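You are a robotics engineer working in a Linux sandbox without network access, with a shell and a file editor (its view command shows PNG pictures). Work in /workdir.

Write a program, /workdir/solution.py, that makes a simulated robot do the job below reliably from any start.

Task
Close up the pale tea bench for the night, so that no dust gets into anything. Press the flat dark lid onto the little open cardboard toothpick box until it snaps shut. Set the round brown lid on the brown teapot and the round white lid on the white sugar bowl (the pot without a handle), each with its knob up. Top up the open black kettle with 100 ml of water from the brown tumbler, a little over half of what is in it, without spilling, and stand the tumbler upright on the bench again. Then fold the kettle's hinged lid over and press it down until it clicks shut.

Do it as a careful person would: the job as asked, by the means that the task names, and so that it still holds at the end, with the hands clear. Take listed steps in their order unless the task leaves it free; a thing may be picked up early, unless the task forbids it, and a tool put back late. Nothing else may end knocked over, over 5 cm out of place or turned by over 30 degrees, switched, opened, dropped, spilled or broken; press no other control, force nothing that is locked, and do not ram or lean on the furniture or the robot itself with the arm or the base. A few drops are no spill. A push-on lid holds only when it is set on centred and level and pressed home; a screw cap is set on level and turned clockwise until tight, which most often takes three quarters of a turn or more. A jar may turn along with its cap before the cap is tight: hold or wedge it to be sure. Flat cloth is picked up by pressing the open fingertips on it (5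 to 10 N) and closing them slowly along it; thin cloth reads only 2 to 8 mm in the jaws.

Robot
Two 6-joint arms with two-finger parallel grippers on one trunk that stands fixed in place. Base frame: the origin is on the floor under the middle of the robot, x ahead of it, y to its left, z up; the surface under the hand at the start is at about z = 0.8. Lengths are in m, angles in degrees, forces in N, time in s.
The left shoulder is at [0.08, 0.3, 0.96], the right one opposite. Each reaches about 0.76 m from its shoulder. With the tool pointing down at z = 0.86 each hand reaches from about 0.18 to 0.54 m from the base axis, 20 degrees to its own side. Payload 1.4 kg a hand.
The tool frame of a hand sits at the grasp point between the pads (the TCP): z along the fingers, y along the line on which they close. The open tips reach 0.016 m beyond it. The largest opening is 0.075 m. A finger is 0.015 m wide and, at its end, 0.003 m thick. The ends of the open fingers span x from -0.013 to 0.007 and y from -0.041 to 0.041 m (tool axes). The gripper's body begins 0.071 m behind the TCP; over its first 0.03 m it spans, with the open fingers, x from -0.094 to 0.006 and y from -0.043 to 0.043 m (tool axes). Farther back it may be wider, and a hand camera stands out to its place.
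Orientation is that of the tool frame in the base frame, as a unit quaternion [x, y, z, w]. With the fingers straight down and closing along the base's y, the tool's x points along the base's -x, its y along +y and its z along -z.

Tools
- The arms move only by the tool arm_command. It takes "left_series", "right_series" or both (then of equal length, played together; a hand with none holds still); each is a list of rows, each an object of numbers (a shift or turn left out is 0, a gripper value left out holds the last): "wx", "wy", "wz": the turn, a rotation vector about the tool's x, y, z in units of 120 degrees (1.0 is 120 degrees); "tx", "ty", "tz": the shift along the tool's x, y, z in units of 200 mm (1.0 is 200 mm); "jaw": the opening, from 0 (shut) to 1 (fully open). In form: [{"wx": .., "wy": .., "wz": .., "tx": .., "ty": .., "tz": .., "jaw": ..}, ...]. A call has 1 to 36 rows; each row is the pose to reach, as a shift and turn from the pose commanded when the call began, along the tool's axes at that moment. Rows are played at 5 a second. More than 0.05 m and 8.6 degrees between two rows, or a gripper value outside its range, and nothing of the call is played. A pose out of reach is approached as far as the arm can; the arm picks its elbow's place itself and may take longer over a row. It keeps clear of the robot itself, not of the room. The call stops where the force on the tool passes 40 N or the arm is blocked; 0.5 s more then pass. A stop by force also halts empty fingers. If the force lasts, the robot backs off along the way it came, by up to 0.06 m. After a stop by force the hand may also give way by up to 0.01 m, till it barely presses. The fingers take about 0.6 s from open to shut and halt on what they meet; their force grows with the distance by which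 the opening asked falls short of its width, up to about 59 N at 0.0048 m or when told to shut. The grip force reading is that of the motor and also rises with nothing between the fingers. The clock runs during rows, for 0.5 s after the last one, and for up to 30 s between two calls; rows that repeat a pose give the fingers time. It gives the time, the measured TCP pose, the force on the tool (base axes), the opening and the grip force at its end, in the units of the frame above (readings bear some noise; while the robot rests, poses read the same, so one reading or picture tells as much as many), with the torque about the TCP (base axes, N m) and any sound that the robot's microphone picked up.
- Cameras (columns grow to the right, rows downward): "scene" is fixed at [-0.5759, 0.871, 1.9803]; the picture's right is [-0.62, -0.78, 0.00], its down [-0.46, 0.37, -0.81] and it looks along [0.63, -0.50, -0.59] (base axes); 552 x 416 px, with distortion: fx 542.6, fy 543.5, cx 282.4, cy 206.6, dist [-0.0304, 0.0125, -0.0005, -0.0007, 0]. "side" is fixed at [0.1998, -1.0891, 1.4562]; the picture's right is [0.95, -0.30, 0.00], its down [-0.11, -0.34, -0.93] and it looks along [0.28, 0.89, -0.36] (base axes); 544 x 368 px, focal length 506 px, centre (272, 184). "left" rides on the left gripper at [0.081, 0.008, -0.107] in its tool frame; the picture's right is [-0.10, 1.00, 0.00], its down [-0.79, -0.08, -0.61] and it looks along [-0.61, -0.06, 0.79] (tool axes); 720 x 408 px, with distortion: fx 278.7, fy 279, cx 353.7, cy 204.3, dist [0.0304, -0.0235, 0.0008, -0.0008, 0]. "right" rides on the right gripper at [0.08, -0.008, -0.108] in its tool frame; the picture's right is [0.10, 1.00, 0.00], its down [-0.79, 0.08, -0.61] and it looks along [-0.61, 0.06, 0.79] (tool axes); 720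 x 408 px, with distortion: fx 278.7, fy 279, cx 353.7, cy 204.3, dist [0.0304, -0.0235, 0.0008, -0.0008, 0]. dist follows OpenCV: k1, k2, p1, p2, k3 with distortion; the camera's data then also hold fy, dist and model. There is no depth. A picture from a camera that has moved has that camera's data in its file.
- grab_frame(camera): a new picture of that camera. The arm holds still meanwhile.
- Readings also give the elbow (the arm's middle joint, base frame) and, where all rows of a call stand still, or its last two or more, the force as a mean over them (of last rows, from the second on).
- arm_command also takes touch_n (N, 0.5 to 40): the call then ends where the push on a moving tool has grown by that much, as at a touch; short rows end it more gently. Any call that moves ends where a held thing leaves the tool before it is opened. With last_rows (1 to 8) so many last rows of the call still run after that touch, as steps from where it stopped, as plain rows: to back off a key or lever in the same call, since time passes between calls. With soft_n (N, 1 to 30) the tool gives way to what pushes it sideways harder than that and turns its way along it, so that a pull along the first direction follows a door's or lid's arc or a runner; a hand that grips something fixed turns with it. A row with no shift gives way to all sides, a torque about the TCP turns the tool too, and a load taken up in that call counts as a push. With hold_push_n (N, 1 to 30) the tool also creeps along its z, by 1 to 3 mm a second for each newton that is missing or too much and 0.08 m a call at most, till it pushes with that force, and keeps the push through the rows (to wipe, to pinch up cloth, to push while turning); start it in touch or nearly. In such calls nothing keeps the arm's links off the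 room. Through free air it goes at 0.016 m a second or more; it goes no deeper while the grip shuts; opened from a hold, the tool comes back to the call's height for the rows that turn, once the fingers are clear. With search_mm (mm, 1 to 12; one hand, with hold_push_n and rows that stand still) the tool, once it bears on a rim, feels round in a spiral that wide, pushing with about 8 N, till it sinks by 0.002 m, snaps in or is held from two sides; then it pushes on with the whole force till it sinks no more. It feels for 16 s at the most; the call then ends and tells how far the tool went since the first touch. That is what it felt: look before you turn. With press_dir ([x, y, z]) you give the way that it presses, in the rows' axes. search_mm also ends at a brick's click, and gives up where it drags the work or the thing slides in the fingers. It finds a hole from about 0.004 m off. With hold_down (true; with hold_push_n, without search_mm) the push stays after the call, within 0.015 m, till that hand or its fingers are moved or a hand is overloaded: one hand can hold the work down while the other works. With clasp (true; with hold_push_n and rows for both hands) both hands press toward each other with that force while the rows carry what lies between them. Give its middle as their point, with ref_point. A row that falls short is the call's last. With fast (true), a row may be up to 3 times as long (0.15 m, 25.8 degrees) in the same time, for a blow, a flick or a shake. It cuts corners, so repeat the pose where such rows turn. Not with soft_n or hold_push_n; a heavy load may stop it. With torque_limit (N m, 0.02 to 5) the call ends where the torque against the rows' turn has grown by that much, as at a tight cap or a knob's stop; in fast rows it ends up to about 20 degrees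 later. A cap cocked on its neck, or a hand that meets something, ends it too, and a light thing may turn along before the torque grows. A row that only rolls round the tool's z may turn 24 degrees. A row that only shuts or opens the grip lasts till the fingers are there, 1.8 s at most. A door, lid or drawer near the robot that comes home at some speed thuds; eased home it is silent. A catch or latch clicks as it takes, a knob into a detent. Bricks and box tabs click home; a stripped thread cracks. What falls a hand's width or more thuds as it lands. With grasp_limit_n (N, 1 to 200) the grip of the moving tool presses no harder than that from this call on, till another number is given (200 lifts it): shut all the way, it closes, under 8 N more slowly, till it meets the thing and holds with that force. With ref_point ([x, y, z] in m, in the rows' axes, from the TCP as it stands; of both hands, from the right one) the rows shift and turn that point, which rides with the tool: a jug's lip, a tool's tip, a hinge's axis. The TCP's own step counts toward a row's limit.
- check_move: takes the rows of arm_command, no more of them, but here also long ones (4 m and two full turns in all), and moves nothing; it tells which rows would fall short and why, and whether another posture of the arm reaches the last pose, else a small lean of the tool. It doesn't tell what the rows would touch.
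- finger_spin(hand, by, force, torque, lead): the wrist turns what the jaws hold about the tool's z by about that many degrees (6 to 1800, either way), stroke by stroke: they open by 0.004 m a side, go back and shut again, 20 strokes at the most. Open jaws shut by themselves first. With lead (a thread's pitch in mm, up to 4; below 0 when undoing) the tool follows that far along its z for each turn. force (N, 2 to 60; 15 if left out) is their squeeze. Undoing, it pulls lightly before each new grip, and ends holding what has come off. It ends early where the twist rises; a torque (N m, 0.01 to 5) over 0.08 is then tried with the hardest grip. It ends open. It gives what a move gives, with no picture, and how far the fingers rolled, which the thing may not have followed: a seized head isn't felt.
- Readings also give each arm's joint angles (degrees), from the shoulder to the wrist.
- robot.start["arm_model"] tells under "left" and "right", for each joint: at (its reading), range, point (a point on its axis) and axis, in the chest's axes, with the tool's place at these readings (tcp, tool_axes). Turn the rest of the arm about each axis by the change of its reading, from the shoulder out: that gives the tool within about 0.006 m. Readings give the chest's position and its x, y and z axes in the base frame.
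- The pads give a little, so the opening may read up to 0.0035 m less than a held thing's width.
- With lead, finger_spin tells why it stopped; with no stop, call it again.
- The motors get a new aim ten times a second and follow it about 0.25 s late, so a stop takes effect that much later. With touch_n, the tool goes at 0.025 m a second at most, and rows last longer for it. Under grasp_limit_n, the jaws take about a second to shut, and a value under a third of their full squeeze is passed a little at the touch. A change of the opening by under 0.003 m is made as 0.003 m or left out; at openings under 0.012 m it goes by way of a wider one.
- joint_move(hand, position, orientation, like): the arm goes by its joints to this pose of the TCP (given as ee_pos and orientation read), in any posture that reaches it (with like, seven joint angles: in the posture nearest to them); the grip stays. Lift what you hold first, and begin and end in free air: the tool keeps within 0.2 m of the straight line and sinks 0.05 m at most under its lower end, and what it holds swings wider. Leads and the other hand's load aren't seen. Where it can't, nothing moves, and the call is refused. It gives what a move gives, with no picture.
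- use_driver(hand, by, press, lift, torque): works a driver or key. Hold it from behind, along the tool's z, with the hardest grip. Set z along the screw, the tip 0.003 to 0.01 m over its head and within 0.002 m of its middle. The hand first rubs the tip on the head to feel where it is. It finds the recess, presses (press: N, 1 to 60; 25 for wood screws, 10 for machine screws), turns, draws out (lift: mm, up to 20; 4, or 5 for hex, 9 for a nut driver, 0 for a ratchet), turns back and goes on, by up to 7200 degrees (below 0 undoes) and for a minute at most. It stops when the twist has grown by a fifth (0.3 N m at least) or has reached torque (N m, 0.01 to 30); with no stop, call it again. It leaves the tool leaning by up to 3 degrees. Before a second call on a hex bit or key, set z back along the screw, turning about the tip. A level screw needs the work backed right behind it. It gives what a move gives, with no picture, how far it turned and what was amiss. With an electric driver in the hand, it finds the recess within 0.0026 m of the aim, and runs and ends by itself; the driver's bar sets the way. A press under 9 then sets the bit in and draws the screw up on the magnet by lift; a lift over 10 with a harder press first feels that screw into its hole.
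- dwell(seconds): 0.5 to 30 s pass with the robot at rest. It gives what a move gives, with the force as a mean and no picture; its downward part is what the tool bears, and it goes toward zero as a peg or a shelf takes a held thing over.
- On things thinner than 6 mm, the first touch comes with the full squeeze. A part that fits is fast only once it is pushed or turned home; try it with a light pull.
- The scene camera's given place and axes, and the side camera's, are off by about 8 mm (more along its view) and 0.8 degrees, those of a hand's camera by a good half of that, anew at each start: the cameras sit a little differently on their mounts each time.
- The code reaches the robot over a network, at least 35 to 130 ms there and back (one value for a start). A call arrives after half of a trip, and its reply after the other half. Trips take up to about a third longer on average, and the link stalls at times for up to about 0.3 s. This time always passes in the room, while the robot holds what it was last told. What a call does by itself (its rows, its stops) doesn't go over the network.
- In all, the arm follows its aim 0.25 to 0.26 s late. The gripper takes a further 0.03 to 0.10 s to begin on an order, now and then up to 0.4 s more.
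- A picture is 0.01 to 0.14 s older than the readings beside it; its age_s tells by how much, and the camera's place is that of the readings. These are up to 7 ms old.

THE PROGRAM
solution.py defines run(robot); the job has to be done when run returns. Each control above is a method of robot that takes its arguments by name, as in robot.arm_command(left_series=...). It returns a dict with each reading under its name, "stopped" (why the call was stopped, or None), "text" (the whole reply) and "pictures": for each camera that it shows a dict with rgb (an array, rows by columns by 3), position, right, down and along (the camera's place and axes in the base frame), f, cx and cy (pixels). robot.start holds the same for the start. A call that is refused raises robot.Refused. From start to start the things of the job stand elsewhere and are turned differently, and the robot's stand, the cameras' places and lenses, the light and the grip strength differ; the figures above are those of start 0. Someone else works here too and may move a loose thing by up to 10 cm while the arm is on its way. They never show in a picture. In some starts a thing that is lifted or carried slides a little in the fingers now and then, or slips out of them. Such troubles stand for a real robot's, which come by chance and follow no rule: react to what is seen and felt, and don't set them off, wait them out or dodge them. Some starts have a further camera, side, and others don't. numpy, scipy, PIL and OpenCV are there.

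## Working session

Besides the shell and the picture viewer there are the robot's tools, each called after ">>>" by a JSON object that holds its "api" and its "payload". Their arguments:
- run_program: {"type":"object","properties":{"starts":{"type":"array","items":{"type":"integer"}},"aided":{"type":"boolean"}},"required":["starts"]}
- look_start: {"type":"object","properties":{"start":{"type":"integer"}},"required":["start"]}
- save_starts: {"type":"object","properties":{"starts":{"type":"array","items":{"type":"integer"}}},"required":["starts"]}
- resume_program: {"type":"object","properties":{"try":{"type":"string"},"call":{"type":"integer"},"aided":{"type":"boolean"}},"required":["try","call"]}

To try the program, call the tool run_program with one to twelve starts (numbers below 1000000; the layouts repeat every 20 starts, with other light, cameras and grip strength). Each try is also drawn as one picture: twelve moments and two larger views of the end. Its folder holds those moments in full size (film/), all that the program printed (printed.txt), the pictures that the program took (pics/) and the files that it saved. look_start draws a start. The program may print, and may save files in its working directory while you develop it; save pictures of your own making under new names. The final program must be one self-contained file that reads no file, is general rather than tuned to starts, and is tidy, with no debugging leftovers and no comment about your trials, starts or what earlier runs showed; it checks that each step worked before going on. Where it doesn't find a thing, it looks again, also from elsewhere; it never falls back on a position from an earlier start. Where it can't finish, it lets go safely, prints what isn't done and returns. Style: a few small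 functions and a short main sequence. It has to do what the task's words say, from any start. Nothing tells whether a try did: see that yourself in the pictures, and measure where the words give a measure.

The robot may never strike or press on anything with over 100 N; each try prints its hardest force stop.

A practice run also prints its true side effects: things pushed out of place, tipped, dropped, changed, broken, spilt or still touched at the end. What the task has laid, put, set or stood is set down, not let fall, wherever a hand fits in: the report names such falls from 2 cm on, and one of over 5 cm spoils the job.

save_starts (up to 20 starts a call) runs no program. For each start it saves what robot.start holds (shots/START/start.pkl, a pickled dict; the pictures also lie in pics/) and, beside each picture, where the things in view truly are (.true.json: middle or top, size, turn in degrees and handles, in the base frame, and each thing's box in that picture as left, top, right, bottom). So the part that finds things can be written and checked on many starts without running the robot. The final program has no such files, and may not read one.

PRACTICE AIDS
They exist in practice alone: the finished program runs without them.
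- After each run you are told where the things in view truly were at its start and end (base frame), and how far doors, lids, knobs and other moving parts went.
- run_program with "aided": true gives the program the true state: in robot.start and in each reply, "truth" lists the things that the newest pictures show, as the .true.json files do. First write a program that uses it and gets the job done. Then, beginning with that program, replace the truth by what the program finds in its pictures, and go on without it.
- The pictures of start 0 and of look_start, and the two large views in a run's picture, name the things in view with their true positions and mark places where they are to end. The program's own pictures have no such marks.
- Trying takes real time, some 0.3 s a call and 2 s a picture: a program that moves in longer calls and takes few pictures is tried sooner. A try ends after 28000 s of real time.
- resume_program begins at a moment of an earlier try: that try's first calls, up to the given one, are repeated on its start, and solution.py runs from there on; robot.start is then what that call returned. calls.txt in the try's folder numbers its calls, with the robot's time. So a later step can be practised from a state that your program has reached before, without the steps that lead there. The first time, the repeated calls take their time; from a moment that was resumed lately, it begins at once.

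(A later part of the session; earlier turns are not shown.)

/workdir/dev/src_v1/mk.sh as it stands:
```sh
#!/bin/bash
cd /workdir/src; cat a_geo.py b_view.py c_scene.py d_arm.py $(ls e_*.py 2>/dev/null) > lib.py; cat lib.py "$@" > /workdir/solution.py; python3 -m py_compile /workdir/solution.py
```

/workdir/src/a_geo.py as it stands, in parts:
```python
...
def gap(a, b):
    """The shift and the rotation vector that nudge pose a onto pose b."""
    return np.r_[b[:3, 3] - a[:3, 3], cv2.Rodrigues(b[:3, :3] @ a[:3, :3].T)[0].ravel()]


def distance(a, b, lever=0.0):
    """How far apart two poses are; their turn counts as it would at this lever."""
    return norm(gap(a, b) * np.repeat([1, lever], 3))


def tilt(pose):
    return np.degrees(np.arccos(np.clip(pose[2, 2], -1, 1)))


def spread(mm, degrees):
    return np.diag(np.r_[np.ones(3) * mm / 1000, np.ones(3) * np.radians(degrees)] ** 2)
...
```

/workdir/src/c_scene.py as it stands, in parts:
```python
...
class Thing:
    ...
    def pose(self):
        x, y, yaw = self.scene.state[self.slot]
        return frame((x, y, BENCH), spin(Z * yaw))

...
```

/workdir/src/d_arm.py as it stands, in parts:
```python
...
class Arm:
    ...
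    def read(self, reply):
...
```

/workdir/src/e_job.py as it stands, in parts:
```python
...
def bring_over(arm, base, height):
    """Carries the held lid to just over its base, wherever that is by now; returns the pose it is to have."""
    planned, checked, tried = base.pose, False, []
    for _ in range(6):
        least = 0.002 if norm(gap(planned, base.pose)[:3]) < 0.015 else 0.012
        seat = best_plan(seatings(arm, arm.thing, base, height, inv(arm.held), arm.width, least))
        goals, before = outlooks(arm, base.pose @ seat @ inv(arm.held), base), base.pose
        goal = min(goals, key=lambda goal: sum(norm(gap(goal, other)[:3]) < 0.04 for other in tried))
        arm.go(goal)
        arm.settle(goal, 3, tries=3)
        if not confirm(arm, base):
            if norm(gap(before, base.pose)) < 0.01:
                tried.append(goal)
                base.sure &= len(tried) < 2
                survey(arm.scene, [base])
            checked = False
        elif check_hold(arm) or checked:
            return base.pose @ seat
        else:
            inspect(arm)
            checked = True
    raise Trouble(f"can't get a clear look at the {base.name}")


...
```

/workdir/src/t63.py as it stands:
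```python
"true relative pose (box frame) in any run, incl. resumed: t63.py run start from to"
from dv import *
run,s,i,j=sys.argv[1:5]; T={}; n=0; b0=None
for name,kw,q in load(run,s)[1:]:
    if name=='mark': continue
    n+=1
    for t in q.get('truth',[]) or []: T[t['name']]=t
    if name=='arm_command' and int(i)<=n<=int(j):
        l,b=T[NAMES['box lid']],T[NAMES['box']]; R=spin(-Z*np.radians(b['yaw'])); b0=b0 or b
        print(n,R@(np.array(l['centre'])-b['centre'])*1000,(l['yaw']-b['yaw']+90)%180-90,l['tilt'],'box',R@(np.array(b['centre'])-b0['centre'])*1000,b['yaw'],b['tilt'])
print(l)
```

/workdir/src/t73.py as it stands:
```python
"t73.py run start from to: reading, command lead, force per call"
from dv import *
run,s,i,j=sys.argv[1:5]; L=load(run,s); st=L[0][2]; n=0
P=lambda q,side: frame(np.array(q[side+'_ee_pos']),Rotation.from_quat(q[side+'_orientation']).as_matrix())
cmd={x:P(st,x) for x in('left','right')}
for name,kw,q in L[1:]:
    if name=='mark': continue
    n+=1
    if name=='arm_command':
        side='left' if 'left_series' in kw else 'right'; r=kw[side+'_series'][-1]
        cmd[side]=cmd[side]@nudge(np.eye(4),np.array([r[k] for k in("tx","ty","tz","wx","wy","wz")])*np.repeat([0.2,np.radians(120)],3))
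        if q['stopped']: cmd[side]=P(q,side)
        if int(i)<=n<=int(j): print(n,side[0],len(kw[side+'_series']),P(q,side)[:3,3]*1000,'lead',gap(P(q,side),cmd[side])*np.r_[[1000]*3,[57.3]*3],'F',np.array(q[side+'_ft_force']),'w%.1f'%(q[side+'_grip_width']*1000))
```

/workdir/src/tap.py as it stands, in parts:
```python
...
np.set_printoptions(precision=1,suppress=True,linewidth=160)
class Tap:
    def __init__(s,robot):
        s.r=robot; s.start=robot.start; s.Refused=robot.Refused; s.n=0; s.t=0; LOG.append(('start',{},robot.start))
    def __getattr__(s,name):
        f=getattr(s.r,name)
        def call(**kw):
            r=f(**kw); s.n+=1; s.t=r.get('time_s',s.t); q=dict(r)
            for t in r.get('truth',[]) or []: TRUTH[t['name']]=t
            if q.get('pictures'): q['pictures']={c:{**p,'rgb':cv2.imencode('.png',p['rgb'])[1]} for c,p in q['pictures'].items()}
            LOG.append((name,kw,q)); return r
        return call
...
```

```bash
cd /workdir/src; python3 - <<'EOF'
import re
for f in ('c_scene.py','d_arm.py','e_job.py','e_pour.py'):
    s=open(f).read()
    s=re.sub(r'norm\(gap\(([^()]*)\)\[:3\]\)',r'distance(\1)',s)
    s=s.replace('norm(gap(before, base.pose)) < 0.01','distance(before, base.pose, 1) < 0.01')
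    open(f,'w').write(s)
s=open('a_geo.py').read()
t='''def tilt(pose):
    return np.degrees(np.arccos(np.clip(pose[2, 2], -1, 1)))


'''
assert t in s; open('a_geo.py','w').write(s.replace(t,''))
s=open('tap.py').read(); open('tap.py','w').write(s.replace('class Tap:',t+'class Tap:'))
open('dv.py','a').write('\n'+t)
EOF
grep -n "distance" c_scene.py d_arm.py e_job.py e_pour.py | cut -c1-150; ./mk.sh tap.py; python3 -m pyflakes lib.py 2>&1 | head
```

```text
c_scene.py:31:    def distance(self, points):
c_scene.py:139:        return kettle.stands and thing is not kettle and kettle.distance([(*spot[:2], BENCH + 0.005)])[0] < 0
c_scene.py:163:                if distance(twin.pose, thing.pose) < 0.03:
d_arm.py:177:        rooms = [thing.distance(centres) for thing in self.scene.standing(but)]
d_arm.py:211:            if distance(before, self.reading) < 0.0007:
d_arm.py:240:        """A pose at this heading and distance from the arm's foot."""
d_arm.py:248:        if distance(self.pose, self.home) > 0.03:
e_job.py:43:    snags = sum(any(distance(snag, pose, 0.1) < 0.04 for pose in poses) for snag in arm.snags)
e_job.py:61:    return arm.scene.look(arm, thing) and distance(before, thing.pose, 0.05) < leeway
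e_job.py:65:    """Closes the fingers at a pose in the thing's frame, and looks again from these distances on the way."""
e_job.py:82:    if abs(arm.width - width) > 0.004 or distance(arm.pose, thing.pose @ grip) > 0.007:
e_job.py:139:    poses.sort(key=lambda pose: distance(arm.pose, pose) - 3 * backdrop(view, arm, pose))
e_job.py:219:        return 4 * distance(tool, pose) - shown - min(0.8, backdrop(view, arm, pose))
e_job.py:258:        least = 0.002 if distance(planned, base.pose) < 0.015 else 0.012
e_job.py:261:        goal = min(goals, key=lambda goal: sum(distance(goal, other) < 0.04 for other in tried))
e_job.py:265:            if distance(before, base.pose, 1) < 0.01:
python3.13: No module named pyflakes
```

>>> {"api": "run_program", "payload": {"starts": [40,48,52,53,54,55,56,57], "aided": true}}

```text
start 40: the program ran to its end; ended at 608 s after 406 calls; force stops 1, the hardest at 40 N; side effects: none; picture: runs/062_start40/film.png
truly, at the start (base frame, m): empty toothpick box middle [0.433, 0.215, 0.81], turned -91.0 degrees; teapot lid middle [0.351, -0.04, 0.816], turned -91.0 degrees; brown teapot middle [0.592, -0.22, 0.847], turned -1.0 degrees; sugar bowl lid middle [0.344, 0.075, 0.818], turned -73.0 degrees; sugar bowl middle [0.651, -0.088, 0.832], turned 97.0 degrees; smoked tumbler middle [0.53, 0.33, 0.865], turned 90.0 degrees; kettle middle [0.59, 0.137, 0.914], turned -90.0 degrees; tea bench top [0.53, -0.1, 0.8], turned 90.0 degrees; kettle lid middle [0.591, 0.115, 1.072], turned to 82.0 degrees (shut 0.0, open 82.0); toothpick box lid middle [0.38, 0.23, 0.804], turned 90.0 degrees; white guest towel middle [0.424, 0.39, 0.812], its own corners [[0.478, 0.328, 0.803], [0.481, 0.333, 0.809], [0.503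, 0.347, 0.807], [0.479, 0.326, 0.819]], 29% lying open; blue teacup middle [0.45, -0.5, 0.836], turned -140.0 degrees; kettle switch middle [0.493, 0.113, 0.838], turned to 0.0 degrees (shut 0.0, open 14.0); kettle base middle [0.59, 0.168, 0.811], turned -90.0 degrees; tea tray middle [0.49, -0.59, 0.825], turned 90.0 degrees; towel warmer switch middle [0.538, 0.59, 0.834], turned to -7.0 degrees (shut -7.0, open 7.0)
truly, at the end (base frame, m): empty toothpick box middle [0.438, 0.159, 0.81], turned -89.0 degrees; teapot lid middle [0.597, -0.22, 0.903], turned -121.0 degrees; brown teapot middle [0.592, -0.22, 0.847], turned -1.0 degrees; sugar bowl lid middle [0.652, -0.088, 0.876], turned -118.0 degrees; sugar bowl middle [0.651, -0.088, 0.832], turned 97.0 degrees; smoked tumbler middle [0.534, 0.329, 0.865], turned 98.0 degrees; kettle middle [0.593, 0.133, 0.914], turned -88.0 degrees; tea bench top [0.53, -0.1, 0.8], turned 90.0 degrees; kettle lid middle [0.592, 0.161, 1.015], turned to -0.0 degrees (shut 0.0, open 82.0); white guest towel middle [0.424, 0.39, 0.812], its own corners [[0.478, 0.328, 0.803], [0.481, 0.333, 0.809], [0.503, 0.347, 0.807], [0.479, 0.326, 0.819]], 29% lying open; toothpick box lid middle [0.438, 0.159, 0.817], turned 91.0 degrees; blue teacup middle [0.45, -0.5, 0.836], turned -140.0 degrees; kettle switch middle [0.497, 0.106, 0.838], turned to 0.0 degrees (shut 0.0, open 14.0); kettle base middle [0.59, 0.168, 0.811], turned -90.0 degrees; tea tray middle [0.49, -0.59, 0.825], turned 90.0 degrees; towel warmer switch middle [0.538, 0.59, 0.834], turned to -7.0 degrees (shut -7.0, open 7.0)
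truly, parts that move: kettle lid turns from 0 (shut) to 82 (open) degrees: 82 at the start, -0 to 82 on the way, -0 at the end; kettle switch turns from 0 (shut) to 14 (open) degrees: 0 at the start, 0 to 0 on the way, 0 at the end; towel warmer switch turns from -7 (shut) to 7 (open) degrees: -7 at the start, -7 to -7 on the way, -7 at the end; teapot cupboard left door turns from 0 (shut) to 95 (open) degrees: 0 at the start, 0 to 0 on the way, 0 at the end; dial turns from 0 (shut) to 355 (open) degrees: 0 at the start, 0 to 0 on the way, 0 at the end
Trouble: the left arm was stopped: stopped in row 4 (left hand): the force on the tool passed its limit at 40 N (the readings are from after the stop); the commanded pose is now the measured one
Trouble: no way is within reach and clear of the other things
Poured 93 ml into the kettle.
The tea bench is closed up.

start 48: the program ran to its end; ended at 512 s after 266 calls; force stops 0; side effects: none; picture: runs/062_start48/film.png
truly, at the start (base frame, m): empty toothpick box middle [0.366, 0.134, 0.81], turned 55.0 degrees; teapot lid middle [0.439, -0.142, 0.816], turned 4.0 degrees; brown teapot middle [0.417, -0.281, 0.847], turned 163.0 degrees; sugar bowl lid middle [0.376, 0.024, 0.818], turned 70.0 degrees; sugar bowl middle [0.617, -0.053, 0.832], turned 69.0 degrees; smoked tumbler middle [0.48, 0.33, 0.865], turned 90.0 degrees; kettle middle [0.54, 0.137, 0.914], turned -90.0 degrees; tea bench top [0.48, -0.1, 0.8], turned 90.0 degrees; kettle lid middle [0.541, 0.115, 1.072], turned to 82.0 degrees (shut 0.0, open 82.0); toothpick box lid middle [0.33, 0.23, 0.804], turned 90.0 degrees; white guest towel middle [0.374, 0.39, 0.812], its own corners [[0.428, 0.328, 0.803], [0.431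, 0.333, 0.809], [0.453, 0.347, 0.807], [0.429, 0.326, 0.819]], 29% lying open; blue teacup middle [0.4, -0.5, 0.836], turned -140.0 degrees; kettle switch middle [0.443, 0.113, 0.838], turned to 0.0 degrees (shut 0.0, open 14.0); kettle base middle [0.54, 0.168, 0.811], turned -90.0 degrees; tea tray middle [0.44, -0.59, 0.825], turned 90.0 degrees; towel warmer switch middle [0.488, 0.59, 0.834], turned to -7.0 degrees (shut -7.0, open 7.0)
truly, at the end (base frame, m): empty toothpick box middle [0.365, 0.126, 0.81], turned 55.0 degrees; teapot lid middle [0.415, -0.278, 0.903], turned 15.0 degrees; brown teapot middle [0.417, -0.281, 0.847], turned 163.0 degrees; sugar bowl lid middle [0.618, -0.053, 0.876], turned 41.0 degrees; sugar bowl middle [0.617, -0.053, 0.832], turned 69.0 degrees; smoked tumbler middle [0.484, 0.33, 0.865], turned 90.0 degrees; kettle middle [0.54, 0.137, 0.914], turned -90.0 degrees; tea bench top [0.48, -0.1, 0.8], turned 90.0 degrees; kettle lid middle [0.541, 0.165, 1.015], turned to -0.0 degrees (shut 0.0, open 82.0); white guest towel middle [0.374, 0.39, 0.812], its own corners [[0.428, 0.328, 0.803], [0.431, 0.333, 0.809], [0.453, 0.347, 0.807], [0.429, 0.326, 0.819]], 29% lying open; toothpick box lid middle [0.365, 0.126, 0.817], turned 55.0 degrees; blue teacup middle [0.4, -0.5, 0.836], turned -140.0 degrees; kettle switch middle [0.444, 0.113, 0.838], turned to 0.0 degrees (shut 0.0, open 14.0); kettle base middle [0.54, 0.168, 0.811], turned -90.0 degrees; tea tray middle [0.44, -0.59, 0.825], turned 90.0 degrees; teaspoon middle [0.51, -0.6, 0.816], turned 95.0 degrees
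truly, parts that move: kettle lid turns from 0 (shut) to 82 (open) degrees: 82 at the start, -0 to 82 on the way, -0 at the end; kettle switch turns from 0 (shut) to 14 (open) degrees: 0 at the start, 0 to 0 on the way, 0 at the end; towel warmer switch turns from -7 (shut) to 7 (open) degrees: -7 at the start, -7 to -7 on the way, -7 at the end; teapot cupboard left door turns from 0 (shut) to 95 (open) degrees: 0 at the start, 0 to 0 on the way, 0 at the end; dial turns from 0 (shut) to 355 (open) degrees: 0 at the start, 0 to 0 on the way, 0 at the end
Trouble: the teapot lid isn't where it was
Poured 97 ml into the kettle.
The tea bench is closed up.

start 52: the program ran to its end; ended at 529 s after 306 calls; force stops 0; side effects: none; picture: runs/062_start52/film.png
truly, at the start (base frame, m): empty toothpick box middle [0.287, 0.19, 0.81], turned -155.0 degrees; teapot lid middle [0.32, -0.063, 0.816], turned 103.0 degrees; brown teapot middle [0.465, -0.219, 0.847], turned -7.0 degrees; sugar bowl lid middle [0.345, 0.086, 0.818], turned -155.0 degrees; sugar bowl middle [0.48, 0.03, 0.832], turned 90.0 degrees; smoked tumbler middle [0.48, 0.38, 0.865], turned 90.0 degrees; kettle middle [0.54, 0.187, 0.914], turned -90.0 degrees; tea bench top [0.48, -0.05, 0.8], turned 90.0 degrees; kettle lid middle [0.541, 0.165, 1.072], turned to 82.0 degrees (shut 0.0, open 82.0); toothpick box lid middle [0.33, 0.28, 0.804], turned 90.0 degrees; blue teacup middle [0.4, -0.45, 0.836], turned -140.0 degrees; white guest towel middle [0.374, 0.44, 0.812], its own corners [[0.428, 0.378, 0.803], [0.431, 0.383, 0.809], [0.453, 0.397, 0.807], [0.429, 0.376, 0.819]], 29% lying open; tea tray middle [0.44, -0.54, 0.825], turned 90.0 degrees; kettle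 base middle [0.54, 0.218, 0.811], turned -90.0 degrees; teaspoon middle [0.51, -0.55, 0.816], turned 95.0 degrees; tea strainer middle [0.71, -0.3, 0.824], turned 98.0 degrees
truly, at the end (base frame, m): empty toothpick box middle [0.293, 0.199, 0.81], turned -154.0 degrees; teapot lid middle [0.47, -0.218, 0.903], turned 73.0 degrees; brown teapot middle [0.465, -0.219, 0.847], turned -7.0 degrees; sugar bowl lid middle [0.48, 0.031, 0.876], turned -170.0 degrees; sugar bowl middle [0.48, 0.03, 0.832], turned 90.0 degrees; smoked tumbler middle [0.49, 0.386, 0.865], turned 93.0 degrees; kettle middle [0.539, 0.187, 0.914], turned -89.0 degrees; tea bench top [0.48, -0.05, 0.8], turned 90.0 degrees; kettle lid middle [0.54, 0.215, 1.015], turned to -0.0 degrees (shut 0.0, open 82.0); toothpick box lid middle [0.293, 0.199, 0.817], turned -154.0 degrees; white guest towel middle [0.374, 0.44, 0.812], its own corners [[0.428, 0.378, 0.803], [0.431, 0.383, 0.809], [0.453, 0.397, 0.807], [0.429, 0.376, 0.819]], 29% lying open; blue teacup middle [0.4, -0.45, 0.836], turned -140.0 degrees; kettle switch middle [0.443, 0.162, 0.838], turned to 0.0 degrees (shut 0.0, open 14.0); kettle base middle [0.54, 0.218, 0.811], turned -90.0 degrees; tea tray middle [0.44, -0.54, 0.825], turned 90.0 degrees; teaspoon middle [0.51, -0.55, 0.816], turned 95.0 degrees
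truly, parts that move: kettle lid turns from 0 (shut) to 82 (open) degrees: 82 at the start, -0 to 82 on the way, -0 at the end; kettle switch turns from 0 (shut) to 14 (open) degrees: 0 at the start, 0 to 0 on the way, 0 at the end; towel warmer switch turns from -7 (shut) to 7 (open) degrees: -7 at the start, -7 to -7 on the way, -7 at the end; teapot cupboard left door turns from 0 (shut) to 95 (open) degrees: 0 at the start, 0 to 0 on the way, 0 at the end; dial turns from 0 (shut) to 355 (open) degrees: 0 at the start, 0 to 0 on the way, 0 at the end
Poured 107 ml into the kettle.
The tea bench is closed up.

start 53: the program ran to its end; ended at 446 s after 246 calls; force stops 0; side effects: none; picture: runs/062_start53/film.png
truly, at the start (base frame, m): empty toothpick box middle [0.388, 0.148, 0.81], turned -158.0 degrees; teapot lid middle [0.429, -0.244, 0.816], turned 164.0 degrees; brown teapot middle [0.667, -0.193, 0.847], turned 83.0 degrees; sugar bowl lid middle [0.467, 0.044, 0.818], turned -150.0 degrees; sugar bowl middle [0.58, -0.02, 0.832], turned 90.0 degrees; smoked tumbler middle [0.58, 0.33, 0.865], turned 90.0 degrees; kettle middle [0.64, 0.137, 0.914], turned -90.0 degrees; kettle lid middle [0.641, 0.115, 1.072], turned to 82.0 degrees (shut 0.0, open 82.0); toothpick box lid middle [0.43, 0.23, 0.804], turned 90.0 degrees; white guest towel middle [0.474, 0.39, 0.812], its own corners [[0.528, 0.328, 0.803], [0.531, 0.333, 0.809], [0.553, 0.347, 0.807], [0.529, 0.326, 0.819]], 29% lying open; blue teacup middle [0.5, -0.5, 0.836], turned -140.0 degrees; kettle switch middle [0.543, 0.113, 0.838], turned to 0.0 degrees (shut 0.0, open 14.0); kettle base middle [0.64, 0.168, 0.811], turned -90.0 degrees; tea tray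 middle [0.54, -0.59, 0.825], turned 90.0 degrees; towel warmer switch middle [0.588, 0.59, 0.834], turned to -7.0 degrees (shut -7.0, open 7.0); teaspoon middle [0.61, -0.6, 0.816], turned 95.0 degrees
truly, at the end (base frame, m): empty toothpick box middle [0.382, 0.142, 0.81], turned -159.0 degrees; teapot lid middle [0.669, -0.189, 0.903], turned -136.0 degrees; brown teapot middle [0.667, -0.193, 0.847], turned 83.0 degrees; sugar bowl lid middle [0.581, -0.02, 0.876], turned -165.0 degrees; sugar bowl middle [0.581, -0.02, 0.832], turned 90.0 degrees; smoked tumbler middle [0.584, 0.331, 0.865], turned 86.0 degrees; kettle middle [0.64, 0.137, 0.914], turned -90.0 degrees; tea bench top [0.58, -0.1, 0.8], turned 90.0 degrees; kettle lid middle [0.64, 0.165, 1.015], turned to -0.0 degrees (shut 0.0, open 82.0); toothpick box lid middle [0.382, 0.142, 0.817], turned -158.0 degrees; white guest towel middle [0.474, 0.39, 0.812], its own corners [[0.528, 0.328, 0.803], [0.531, 0.333, 0.809], [0.553, 0.347, 0.807], [0.529, 0.326, 0.819]], 29% lying open; blue teacup middle [0.5, -0.5, 0.836], turned -140.0 degrees; kettle switch middle [0.543, 0.112, 0.838], turned to 0.0 degrees (shut 0.0, open 14.0)
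truly, parts that move: kettle lid turns from 0 (shut) to 82 (open) degrees: 82 at the start, -0 to 82 on the way, -0 at the end; kettle switch turns from 0 (shut) to 14 (open) degrees: 0 at the start, 0 to 0 on the way, 0 at the end; towel warmer switch turns from -7 (shut) to 7 (open) degrees: -7 at the start, -7 to -7 on the way, -7 at the end; teapot cupboard left door turns from 0 (shut) to 95 (open) degrees: 0 at the start, 0 to 0 on the way, 0 at the end; dial turns from 0 (shut) to 355 (open) degrees: 0 at the start, 0 to 0 on the way, 0 at the end
Poured 97 ml into the kettle.
The tea bench is closed up.

start 54: the program ran to its end; ended at 473 s after 262 calls; force stops 0; side effects: none; picture: runs/062_start54/film.png
truly, at the start (base frame, m): empty toothpick box middle [0.444, 0.067, 0.81], turned -107.0 degrees; teapot lid middle [0.386, -0.322, 0.816], turned 145.0 degrees; brown teapot middle [0.577, -0.328, 0.847], turned 67.0 degrees; sugar bowl lid middle [0.356, -0.17, 0.818], turned -55.0 degrees; sugar bowl middle [0.44, -0.054, 0.832], turned -3.0 degrees; smoked tumbler middle [0.53, 0.23, 0.865], turned 90.0 degrees; kettle middle [0.59, 0.037, 0.914], turned -90.0 degrees; tea bench top [0.53, -0.2, 0.8], turned 90.0 degrees; kettle lid middle [0.591, 0.015, 1.072], turned to 82.0 degrees (shut 0.0, open 82.0); white guest towel middle [0.424, 0.29, 0.812], its own corners [[0.478, 0.228, 0.803], [0.481, 0.233, 0.809], [0.503, 0.247, 0.807], [0.479, 0.226, 0.819]], 29% lying open; toothpick box lid middle [0.38, 0.13, 0.804], turned 90.0 degrees; towel warmer switch middle [0.538, 0.49, 0.834], turned to -7.0 degrees (shut -7.0, open 7.0); blue teacup middle [0.45, -0.6, 0.836], turned -140.0 degrees; kettle switch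 middle [0.493, 0.013, 0.838], turned to 0.0 degrees (shut 0.0, open 14.0); kettle base middle [0.59, 0.068, 0.811], turned -90.0 degrees; towel chest top drawer middle [0.515, 0.56, 0.646], slid to 0.0 (shut 0.0, open 0.37)
truly, at the end (base frame, m): empty toothpick box middle [0.447, 0.056, 0.81], turned -107.0 degrees; teapot lid middle [0.58, -0.325, 0.903], turned -155.0 degrees; brown teapot middle [0.577, -0.328, 0.847], turned 67.0 degrees; sugar bowl lid middle [0.439, -0.054, 0.876], turned -40.0 degrees; sugar bowl middle [0.44, -0.054, 0.832], turned -3.0 degrees; smoked tumbler middle [0.533, 0.229, 0.865], turned 90.0 degrees; kettle middle [0.59, 0.036, 0.914], turned -90.0 degrees; tea bench top [0.53, -0.2, 0.8], turned 90.0 degrees; kettle lid middle [0.59, 0.064, 1.015], turned to -0.0 degrees (shut 0.0, open 82.0); white guest towel middle [0.424, 0.29, 0.812], its own corners [[0.478, 0.228, 0.803], [0.481, 0.233, 0.809], [0.503, 0.247, 0.807], [0.479, 0.226, 0.819]], 29% lying open; toothpick box lid middle [0.447, 0.056, 0.817], turned 73.0 degrees; towel warmer switch middle [0.538, 0.49, 0.834], turned to -7.0 degrees (shut -7.0, open 7.0); blue teacup middle [0.45, -0.6, 0.836], turned -140.0 degrees; kettle switch middle [0.493, 0.012, 0.838], turned to 0.0 degrees (shut 0.0, open 14.0); towel warmer door middle [0.537, 0.639, 0.999], turned to 0.0 degrees (shut 0.0, open 110.0)
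truly, parts that move: kettle lid turns from 0 (shut) to 82 (open) degrees: 82 at the start, -0 to 82 on the way, -0 at the end; towel warmer switch turns from -7 (shut) to 7 (open) degrees: -7 at the start, -7 to -7 on the way, -7 at the end; kettle switch turns from 0 (shut) to 14 (open) degrees: 0 at the start, 0 to 0 on the way, 0 at the end; towel chest top drawer slides from 0 (shut) to 370 (open) mm: 0 at the start, 0 to 0 on the way, 0 at the end; towel warmer door turns from 0 (shut) to 110 (open) degrees: 0 at the start, 0 to 0 on the way, 0 at the end; dial turns from 0 (shut) to 355 (open) degrees: 0 at the start, 0 to 0 on the way, 0 at the end; teapot cupboard left door turns from 0 (shut) to 95 (open) degrees: 0 at the start, 0 to 0 on the way, 0 at the end
Poured 102 ml into the kettle.
The tea bench is closed up.

start 55: the program ran to its end; ended at 399 s after 240 calls; force stops 0; side effects: none; picture: runs/062_start55/film.png
truly, at the start (base frame, m): empty toothpick box middle [0.374, 0.082, 0.81], turned 91.0 degrees; teapot lid middle [0.406, -0.327, 0.816], turned -80.0 degrees; brown teapot middle [0.644, -0.24, 0.847], turned 8.0 degrees; sugar bowl lid middle [0.455, -0.03, 0.818], turned 154.0 degrees; sugar bowl middle [0.609, -0.095, 0.832], turned -110.0 degrees; smoked tumbler middle [0.58, 0.28, 0.865], turned 90.0 degrees; kettle middle [0.64, 0.087, 0.914], turned -90.0 degrees; tea bench top [0.58, -0.15, 0.8], turned 90.0 degrees; kettle lid middle [0.641, 0.065, 1.072], turned to 82.0 degrees (shut 0.0, open 82.0); white guest towel middle [0.474, 0.34, 0.812], its own corners [[0.528, 0.278, 0.803], [0.531, 0.283, 0.809], [0.553, 0.297, 0.807], [0.529, 0.276, 0.819]], 29% lying open; toothpick box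 lid middle [0.43, 0.18, 0.804], turned 90.0 degrees; blue teacup middle [0.5, -0.55, 0.836], turned -140.0 degrees; kettle switch middle [0.543, 0.063, 0.838], turned to 0.0 degrees (shut 0.0, open 14.0); towel warmer switch middle [0.588, 0.54, 0.834], turned to -7.0 degrees (shut -7.0, open 7.0); kettle base middle [0.64, 0.118, 0.811], turned -90.0 degrees; tea tray middle [0.54, -0.64, 0.825], turned 90.0 degrees
truly, at the end (base frame, m): empty toothpick box middle [0.366, 0.078, 0.81], turned 92.0 degrees; teapot lid middle [0.649, -0.239, 0.903], turned -20.0 degrees; brown teapot middle [0.644, -0.24, 0.847], turned 9.0 degrees; sugar bowl lid middle [0.61, -0.095, 0.876], turned 154.0 degrees; sugar bowl middle [0.609, -0.095, 0.832], turned -110.0 degrees; smoked tumbler middle [0.583, 0.279, 0.865], turned 90.0 degrees; kettle middle [0.64, 0.086, 0.914], turned -90.0 degrees; tea bench top [0.58, -0.15, 0.8], turned 90.0 degrees; kettle lid middle [0.64, 0.114, 1.015], turned to -0.0 degrees (shut 0.0, open 82.0); white guest towel middle [0.474, 0.34, 0.812], its own corners [[0.528, 0.278, 0.803], [0.531, 0.283, 0.809], [0.553, 0.297, 0.807], [0.529, 0.276, 0.819]], 29% lying open; toothpick box lid middle [0.366, 0.078, 0.817], turned 91.0 degrees; blue teacup middle [0.5, -0.55, 0.836], turned -140.0 degrees; kettle switch middle [0.543, 0.062, 0.838], turned to 0.0 degrees (shut 0.0, open 14.0)
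truly, parts that move: kettle lid turns from 0 (shut) to 82 (open) degrees: 82 at the start, -0 to 82 on the way, -0 at the end; kettle switch turns from 0 (shut) to 14 (open) degrees: 0 at the start, 0 to 0 on the way, 0 at the end; towel warmer switch turns from -7 (shut) to 7 (open) degrees: -7 at the start, -7 to -7 on the way, -7 at the end; teapot cupboard left door turns from 0 (shut) to 95 (open) degrees: 0 at the start, 0 to 0 on the way, 0 at the end; dial turns from 0 (shut) to 355 (open) degrees: 0 at the start, 0 to 0 on the way, 0 at the end
Poured 93 ml into the kettle.
The tea bench is closed up.

start 56: the program ran to its end; ended at 444 s after 263 calls; force stops 0; side effects: none; picture: runs/062_start56/film.png
truly, at the start (base frame, m): empty toothpick box middle [0.441, 0.213, 0.81], turned -89.0 degrees; teapot lid middle [0.34, -0.209, 0.816], turned -66.0 degrees; brown teapot middle [0.544, -0.264, 0.847], turned -22.0 degrees; sugar bowl lid middle [0.412, -0.033, 0.818], turned -118.0 degrees; sugar bowl middle [0.56, -0.1, 0.832], turned 180.0 degrees; smoked tumbler middle [0.53, 0.33, 0.865], turned 90.0 degrees; kettle middle [0.59, 0.137, 0.914], turned -90.0 degrees; tea bench top [0.53, -0.1, 0.8], turned 90.0 degrees; kettle lid middle [0.591, 0.115, 1.072], turned to 82.0 degrees (shut 0.0, open 82.0); toothpick box lid middle [0.38, 0.23, 0.804], turned 90.0 degrees; white guest towel middle [0.424, 0.39, 0.812], its own corners [[0.478, 0.328, 0.803], [0.481, 0.333, 0.809], [0.503, 0.347, 0.807], [0.479, 0.326, 0.819]], 29% lying open; blue teacup middle [0.45, -0.5, 0.836], turned -140.0 degrees; kettle switch middle [0.493, 0.113, 0.838], turned to 0.0 degrees (shut 0.0, open 14.0); kettle base middle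 [0.59, 0.168, 0.811], turned -90.0 degrees; tea tray middle [0.49, -0.59, 0.825], turned 90.0 degrees; towel warmer switch middle [0.538, 0.59, 0.834], turned to -7.0 degrees (shut -7.0, open 7.0)
truly, at the end (base frame, m): empty toothpick box middle [0.446, 0.22, 0.81], turned -88.0 degrees; teapot lid middle [0.549, -0.265, 0.903], turned -6.0 degrees; brown teapot middle [0.544, -0.264, 0.847], turned -22.0 degrees; sugar bowl lid middle [0.561, -0.1, 0.876], turned -134.0 degrees; sugar bowl middle [0.56, -0.1, 0.832], turned 180.0 degrees; smoked tumbler middle [0.534, 0.33, 0.865], turned 90.0 degrees; kettle middle [0.589, 0.137, 0.914], turned -90.0 degrees; tea bench top [0.53, -0.1, 0.8], turned 90.0 degrees; kettle lid middle [0.59, 0.165, 1.015], turned to -0.0 degrees (shut 0.0, open 82.0); white guest towel middle [0.424, 0.39, 0.812], its own corners [[0.478, 0.328, 0.803], [0.481, 0.333, 0.809], [0.503, 0.347, 0.807], [0.479, 0.326, 0.819]], 29% lying open; toothpick box lid middle [0.446, 0.22, 0.817], turned 92.0 degrees; blue teacup middle [0.45, -0.5, 0.836], turned -140.0 degrees; kettle switch middle [0.493, 0.113, 0.838], turned to 0.0 degrees (shut 0.0, open 14.0); kettle base middle [0.59, 0.168, 0.811], turned -90.0 degrees; tea tray middle [0.49, -0.59, 0.825], turned 90.0 degrees
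truly, parts that move: kettle lid turns from 0 (shut) to 82 (open) degrees: 82 at the start, 0 to 82 on the way, -0 at the end; kettle switch turns from 0 (shut) to 14 (open) degrees: 0 at the start, 0 to 0 on the way, 0 at the end; towel warmer switch turns from -7 (shut) to 7 (open) degrees: -7 at the start, -7 to -7 on the way, -7 at the end; teapot cupboard left door turns from 0 (shut) to 95 (open) degrees: 0 at the start, 0 to 0 on the way, 0 at the end; teapot cupboard right door turns from 0 (shut) to 95 (open) degrees: 0 at the start, 0 to 0 on the way, 0 at the end; dial turns from 0 (shut) to 355 (open) degrees: 0 at the start, 0 to 0 on the way, 0 at the end; towel warmer door turns from 0 (shut) to 110 (open) degrees: 0 at the start, 0 to 0 on the way, 0 at the end
Poured 102 ml into the kettle.
The tea bench is closed up.

start 57: the program ran to its end; ended at 453 s after 241 calls; force stops 0; side effects: none; picture: runs/062_start57/film.png
truly, at the start (base frame, m): empty toothpick box middle [0.44, 0.13, 0.81], turned 91.0 degrees; teapot lid middle [0.455, -0.242, 0.816], turned 64.0 degrees; brown teapot middle [0.635, -0.225, 0.847], turned -157.0 degrees; sugar bowl lid middle [0.446, -0.023, 0.818], turned -161.0 degrees; sugar bowl middle [0.63, -0.02, 0.832], turned 90.0 degrees; smoked tumbler middle [0.63, 0.33, 0.865], turned 90.0 degrees; kettle middle [0.69, 0.137, 0.914], turned -90.0 degrees; tea bench top [0.63, -0.1, 0.8], turned 90.0 degrees; kettle lid middle [0.691, 0.115, 1.072], turned to 82.0 degrees (shut 0.0, open 82.0); toothpick box lid middle [0.48, 0.23, 0.804], turned 90.0 degrees; white guest towel middle [0.524, 0.39, 0.812], its own corners [[0.578, 0.328, 0.803], [0.581, 0.333, 0.809], [0.603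, 0.347, 0.807], [0.579, 0.326, 0.819]], 29% lying open; blue teacup middle [0.55, -0.5, 0.836], turned -140.0 degrees; kettle switch middle [0.593, 0.113, 0.838], turned to 0.0 degrees (shut 0.0, open 14.0); kettle base middle [0.69, 0.168, 0.811], turned -90.0 degrees; tea tray middle [0.59, -0.59, 0.825], turned 90.0 degrees; towel warmer switch middle [0.638, 0.59, 0.834], turned to -7.0 degrees (shut -7.0, open 7.0)
truly, at the end (base frame, m): empty toothpick box middle [0.445, 0.139, 0.81], turned 91.0 degrees; teapot lid middle [0.634, -0.226, 0.903], turned 33.0 degrees; brown teapot middle [0.635, -0.225, 0.847], turned -157.0 degrees; sugar bowl lid middle [0.631, -0.019, 0.876], turned -176.0 degrees; sugar bowl middle [0.63, -0.02, 0.832], turned 90.0 degrees; smoked tumbler middle [0.633, 0.331, 0.865], turned 90.0 degrees; kettle middle [0.69, 0.136, 0.914], turned -90.0 degrees; tea bench top [0.63, -0.1, 0.8], turned 90.0 degrees; kettle lid middle [0.69, 0.164, 1.015], turned to -0.0 degrees (shut 0.0, open 82.0); toothpick box lid middle [0.445, 0.139, 0.817], turned 91.0 degrees; white guest towel middle [0.524, 0.39, 0.812], its own corners [[0.578, 0.328, 0.803], [0.581, 0.333, 0.809], [0.603, 0.347, 0.807], [0.579, 0.326, 0.819]], 29% lying open; blue teacup middle [0.55, -0.5, 0.836], turned -140.0 degrees; kettle switch middle [0.593, 0.112, 0.838], turned to 0.0 degrees (shut 0.0, open 14.0)
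truly, parts that move: kettle lid turns from 0 (shut) to 82 (open) degrees: 82 at the start, -0 to 82 on the way, -0 at the end; kettle switch turns from 0 (shut) to 14 (open) degrees: 0 at the start, 0 to 0 on the way, 0 at the end; towel warmer switch turns from -7 (shut) to 7 (open) degrees: -7 at the start, -7 to -7 on the way, -7 at the end; teapot cupboard left door turns from 0 (shut) to 95 (open) degrees: 0 at the start, 0 to 0 on the way, 0 at the end; dial turns from 0 (shut) to 355 (open) degrees: 0 at the start, 0 to 0 on the way, 0 at the end
Poured 98 ml into the kettle.
The tea bench is closed up.
```

```bash
cd /workdir/runs; for s in 40; do echo == $s; grep -v "survey$\|let_go\|check_rim \[0. 0. 0.\]" 062_start$s/notes.txt | cut -c1-120; done; for s in 52; do echo == $s; grep -v "survey$\|let_go\|check_rim \[0. 0. 0.\]\|confirm" 062_start$s/notes.txt| cut -c1-120; done
```

```text
== 40
36 t61 p9 confirm box lid True [384.4 227.5]
39 t64 p10 confirm box lid True [384.1 227.5]
44 t72 p10 close_on left box lid w61.7 lean28 [ 0.5  0.2  0.2 -0.1 -0.2 -0. ]
51 t78 p12 confirm box True [437.4 212.8]
53 t80 p13 check_hold False [0. 0. 0. 0. 0. 0.]
58 t86 p15 check_hold True [ 0.2 -0.1 -0.  -0.1  0.2  0.1]
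58 t86 p15 inspect
66 t96 p17 confirm box True [437.  212.6]
68 t97 p18 check_hold False [0. 0. 0. 0. 0. 0.]
76 t111 p18 hook_on 6.3 [3.4 0.1 2.4]
85 t120 p21 confirm box True [430.  211.7]
87 t121 p22 check_hold False [0. 0. 0. 0. 0. 0.]
92 t126 p24 check_hold True [ 0.1 -0.  -0.1 -0.1  0.1  0.1]
92 t126 p24 inspect
97 t132 p26 confirm box True [429.9 212. ]
99 t133 p27 check_hold False [0. 0. 0. 0. 0. 0.]
107 t147 p27 hook_on 5.7 [-4.1  0.4  3.4]
115 t154 p30 confirm box True [438.6 218.5]
117 t155 p31 check_hold False [0. 0. 0. 0. 0. 0.]
122 t161 p33 check_hold True [ 0.   0.  -0.1 -0.   0.1 -0. ]
122 t161 p33 inspect
127 t168 p35 confirm box True [438.4 218.6]
129 t169 p36 check_hold False [0. 0. 0. 0. 0. 0.]
135 t181 p36 hook_on TROUBLE the left arm was stopped: stopped in row 4 (left hand): the force on the tool passed its li
140 t187 p37 check_hold False [0. 0. 0. 0. 0. 0.]
150 t196 p37 lower -1.5 [-2.   0.2 -1.5  0.1  0.5 -0.1] [-10.9   0.9  17. ]
160 t211 p39 confirm box lid True [384.  229.4]
163 t214 p40 confirm box lid True [383.4 229. ]
168 t222 p40 close_on left box lid w61.7 lean15 [-3.7 -1.4  1.  -0.3  0.5 -0.1]
175 t228 p42 confirm box False [439.7 149. ]
180 t235 p43 check_hold True [-0.2 -0.  -0.2 -0.2  0.   0.4]
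192 t246 p43 lower -1.6 [-0.8  0.2 -1.6  0.   0.1 -0.1] [-1.1  1.6 10. ]
202 t261 p45 confirm box lid True [383.8 230.4]
205 t264 p46 confirm box lid True [383.7 230.3]
209 t270 p46 close_on left box lid w61.7 lean28 [-1.8 -0.7  1.5 -0.3  0.4  0.1]
218 t280 p49 confirm box True [439.2 148. ]
220 t281 p50 check_hold True [-0.1 -0.3 -0.1 -0.1  0.2  0.3]
228 t296 p50 hook_on 1.4 [-3.6  0.2  0.1]
231 t299 p50 press True heard: snap
239 t326 p51 confirm teapot lid True [354.8 -40.2]
242 t328 p52 confirm teapot lid True [354.  -39.2]
247 t336 p52 close_on right teapot lid w14.9 lean30 [ 1.9 -1.9  0.5  0.  -0.2 -0.3]
255 t348 p54 confirm teapot True [ 597.7 -221.7]
257 t349 p55 check_hold True [-0.2  0.1  0.   0.  -0.3 -0. ]
267 t359 p55 lower -2.0 [ 0.6  0.1 -2.   0.1 -0.3 -0.1] [-12.3  -1.9  -0.7]
278 t390 p57 confirm sugar lid True [346.5  77.5]
281 t392 p58 confirm sugar lid True [346.   78.8]
290 t405 p58 close_on right sugar lid w18.5 lean40 [ 1.4 -0.   0.5  0.2 -0.4  0.4]
298 t417 p60 confirm sugar bowl True [654.  -89.2]
300 t418 p61 check_hold True [-0.7  0.9 -0.5 -0.2  0.   0.2]
310 t428 p61 lower -3.1 [ 2.   1.2 -3.   0.4 -0.7 -0. ] [2.9 2.8 2.6]
326 t457 p65 measure_water 182.0
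330 t467 p66 confirm tumbler True [534.  329.1]
333 t470 p67 confirm tumbler True [534.1 327.1]
336 t475 p67 close_on left tumbler w65.3 lean69 [-2.4 -1.2  0.3 -0.4  0.4  0.2]
359 t518 p72 pour 50 74.2
362 t523 p73 check_hold True [ 0.  -0.1 -0.1  0.   0.  -0. ]
373 t533 p73 lower -0.9 [ 4.   0.6 -0.7  0.1 -0.9  0.2] [-3.3  0.6  3.9]
388 t555 p77 measure_water 89.5
399 t585 p78 close_on left kettle w23.1 lean89 [-0.3 -0.4  1.4 -0.9 -0.1  0.1]
402 t598 p78 press True heard: snapheard: click
== 52
44 t76 p10 close_on left box lid w36.8 lean15 [-0.8 -0.6 -0.   0.2  0.2  0.1]
53 t90 p13 check_hold True [-0.5 -0.3 -0.4  0.1  0.2 -0.2]
61 t105 p13 hook_on 1.4 [ 2.8 -2.  -0.6]
64 t108 p13 press True heard: snap
82 t148 p15 close_on right teapot lid w14.7 lean15 [ 0.5 -1.   0.3 -0.2  0.1 -0.4]
92 t163 p18 check_hold True [-0.4  0.1 -0.1 -0.  -0.1  0. ]
102 t174 p18 lower -1.7 [ 0.9 -0.5 -1.7 -0.1 -0.4 -0.2] [3.3 0.  8.1]
119 t214 p21 close_on right sugar lid w18.9 lean31 [ 0.4  0.4  1.3  0.4 -0.4 -0.2]
129 t224 p24 check_hold True [-0.5  0.7 -0.2 -0.2 -0.   0.1]
138 t234 p24 lower -2.1 [ 1.6  1.  -2.   0.3 -0.4 -0.2] [1.8 1.2 5.2]
154 t263 p28 measure_water 180.8
166 t284 p30 close_on left tumbler w64.6 lean70 [ 0.8 -0.1 -0.1 -0.1 -0.3  0.1]
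189 t329 p35 pour 50 74.4
192 t334 p36 check_hold True [ 0.  -0.5 -0.   0.1  0.  -0.2]
204 t345 p36 lower -2.1 [ 5.   0.4 -2.  -0.2 -1.2  0.6] [-1.5  1.5  0.8]
219 t369 p40 measure_water 97.4
233 t391 p42 close_on left tumbler w64.2 lean70 [ 0.4 -0.2 -1.2  0.1  0.4  0. ]
239 t399 p44 check_rim [ 4.7 -0.   1.7]
256 t436 p47 pour 50 75.1
261 t443 p49 check_hold True [-0.  -0.2  0.1  0.  -0.  -0.1]
269 t451 p49 lower -4.0 [ 0.4  0.9 -4.   0.1 -0.   0.1] [ 3.2 -0.1 -1. ]
286 t474 p54 measure_water 73.7
298 t504 p55 close_on left kettle w23.0 lean73 [ 0.1  0.9 -0.4  0.2  0.1  0.2]
302 t520 p55 press True heard: snapheard: click
```

```bash
cd /workdir/src; export OMP_NUM_THREADS=1; python3 t63.py 62 40 66 176 | cut -c1-100; python3 t73.py 62 40 128 137; python3 mv.py 62 40 15 18 27 36
```

```text
69 [-25.4  23.6  50. ] 0.0 15 box [0. 0. 0.] -91.0 0
70 [-23.5  28.6  47. ] 0.0 13 box [0. 0. 0.] -91.0 0
71 [-13.1   3.8  16. ] 1.0 18 box [0. 0. 0.] -91.0 0
72 [-9.2 10.8 24. ] 1.0 15 box [0. 0. 0.] -91.0 0
73 [-3.1  7.9 22. ] 0.0 15 box [0. 0. 0.] -91.0 0
74 [ 0.9  7.  21. ] 1.0 15 box [0. 0. 0.] -91.0 0
75 [ 2.9  6.1 16. ] 0.0 9 box [ 1. -2.  0.] -91.0 1
76 [ 3.9  4.1 14. ] 0.0 1 box [ 2.1 -3.   0. ] -91.0 0
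77 [ 3.   0.1 30. ] 1.0 1 box [ 2.2 -6.9  0. ] -92.0 0
82 [-22.5 -15.8  88. ] 0.0 1 box [ 2.2 -6.9  0. ] -92.0 0
83 [-25.5 -13.9  90. ] 1.0 1 box [ 2.2 -6.9  0. ] -92.0 0
90 [-10.3 -76.4  45. ] -13.0 28 box [ 2.2 -6.9  0. ] -92.0 0
95 [-29.2 -22.   88. ] 0.0 0 box [ 2.2 -6.9  0. ] -92.0 0
100 [ 22.7 -20.2  40. ] 1.0 15 box [ 2.2 -6.9  0. ] -92.0 0
101 [ 18.6 -16.4  33. ] 1.0 16 box [ 2.2 -6.9  0. ] -92.0 0
102 [ 10.4 -11.6  28. ] 1.0 16 box [ 2.2 -6.9  0. ] -92.0 0
103 [ 5.3 -8.8 21. ] 1.0 16 box [ 2.2 -6.9  0. ] -92.0 0
104 [ 0.2 -7.  17. ] 1.0 15 box [ 1.2 -6.   0. ] -92.0 0
105 [ 0.1 -3.  16. ] 1.0 16 box [-2.8 -5.1  0. ] -92.0 0
106 [ 0.  0. 17.] -1.0 11 box [-4.  -0.1  0. ] -91.0 0
107 [-0.  2. 14.] -1.0 1 box [-5.   0.9  0. ] -91.0 1
108 [-2. -2. 31.] -2.0 0 box [-5.  1.  0.] -90.0 0
113 [-31. -21.  87.] -1.0 0 box [-5.  1.  0.] -90.0 0
120 [ -5. -88. 116.] -15.0 43 box [-5.  1.  0.] -90.0 0
125 [-30. -21.  87.] -1.0 0 box [-5.  1.  0.] -90.0 0
130 [-27.  30.  54.] 0.0 14 box [-5.  1.  0.] -90.0 0
131 [-25.  35.  51.] 0.0 11 box [-5.  1.  0.] -90.0 0
132 [-17.  32.  48.] 0.0 10 box [-5.  1.  0.] -90.0 0
133 [-11.  31.  46.] -1.0 10 box [-5.  1.  0.] -90.0 0
134 [-4. 30. 42.] -1.0 10 box [-5.  1.  0.] -90.0 0
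135 [ 6. 25. 22.] -2.0 11 box [-5. -2.  0.] -90.0 0
136 [ 6. 23. 22.] -2.0 11 box [-5. -2.  0.] -90.0 0
137 [ 6. 22. 54.] -2.0 11 box [-5. -2.  0.] -90.0 0
138 [-10. -50.  47.] 0.0 2 box [-5. -2.  0.] -90.0 0
141 [-11. -48.  31.] 1.0 3 box [-5. -2.  0.] -90.0 0
142 [-10. -49.  22.] 0.0 3 box [-5. -2.  0.] -90.0 0
143 [-11. -49.  15.] 0.0 3 box [-5. -2.  0.] -90.0 0
144 [-10. -50.  10.] 0.0 3 box [-5. -2.  0.] -90.0 0
145 [-11. -48.  10.] 1.0 3 box [-5. -2.  0.] -90.0 0
146 [-11. -48.   6.] 0.0 3 box [-5. -2.  0.] -90.0 0
147 [-11. -50.   1.] 0.0 3 box [-5. -2.  0.] -90.0 0
148 [-11. -51.  -4.] 0.0 3 box [-5. -2.  0.] -90.0 0
149 [-11. -51.  -4.] 0.0 3 box [-5. -2.  0.] -90.0 0
150 [-11. -51.  -4.] 0.0 3 box [-5. -2.  0.] -90.0 0
151 [-11. -52.  -4.] 0.0 3 box [-5. -2.  0.] -90.0 0
152 [-11. -52.  -6.] 0.0 0 box [-5. -2.  0.] -90.0 0
153 [-11. -52.  -6.] 0.0 0 box [-5. -2.  0.] -90.0 0
156 [-11. -52.  -6.] 0.0 0 box [-5. -2.  0.] -90.0 0
157 [-11. -52.  -6.] 0.0 0 box [-5. -2.  0.] -90.0 0
158 [-11. -52.  -6.] 0.0 0 box [-5. -2.  0.] -90.0 0
161 [-81. -57.  -6.] 0.0 0 box [65.  3.  0.] -90.0 0
164 [-81. -57.  -6.] 0.0 0 box [65.  3.  0.] -90.0 0
165 [-81. -57.  -6.] 0.0 0 box [65.  3.  0.] -90.0 0
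166 [-81. -57.  -6.] 0.0 0 box [65.  3.  0.] -90.0 0
167 [-81. -57.  -6.] 0.0 0 box [65.  3.  0.] -90.0 0
168 [-80. -57.  -6.] 0.0 0 box [65.  3.  0.] -90.0 0
169 [-80. -56.  -5.] 0.0 0 box [65.  3.  0.] -90.0 0
170 [-80. -58.  25.] 0.0 0 box [65.  3.  0.] -90.0 0
173 [-99.   0.  92.] -1.0 1 box [65.  3.  0.] -90.0 0
176 [-99.   0.  92.] -1.0 1 box [65.  3.  0.] -90.0 0
{'name': 'toothpick box lid', 'centre': [0.436, 0.249, 0.902], 'size': [0.062, 0.037, 0.008], 'yaw':
130 l 14 [462.3 247.7 880.9] lead [ -4.    2.  -12.8  -0.5   2.2   0.1] F [-6.1 -0.5  3.1] w61.7
131 l 5 [466.4 242.9 877.1] lead [-21.3  -2.2 -31.4  -0.7   6.2   0.2] F [-0.8 -0.4 14. ] w61.7
132 l 7 [462.8 233.2 872.7] lead [-38.6  -5.7 -46.1  -2.1  10.7  -0.5] F [-6.2  0.1 16.9] w61.7
133 l 6 [459.1 225.3 868.9] lead [-59.6  -4.6 -59.8  -2.5  15.9  -0. ] F [-6.4  1.2 22.5] w61.7
134 l 6 [453.9 219.2 858.9] lead [-77.7  -3.7 -66.1  -2.5  19.8   0.8] F [-7.4  1.  26.3] w61.7
135 l 5 [453.6 211.  849.8] lead [0. 0. 0. 0. 0. 0.] F [ 3.5 -0.8 -1.2] w61.7
136 l 4 [452.2 210.8 850. ] lead [ 1.4  0.2 -0.2  0.2 -0.1  0.2] F [ 4.  -1.3 -0.3] w61.7
137 l 3 [451.4 212.  881.3] lead [ 4.2 -1.5  4.2  0.1 -0.9  0.1] F [ 1.5 -0.6 -1.5] w61.7
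```

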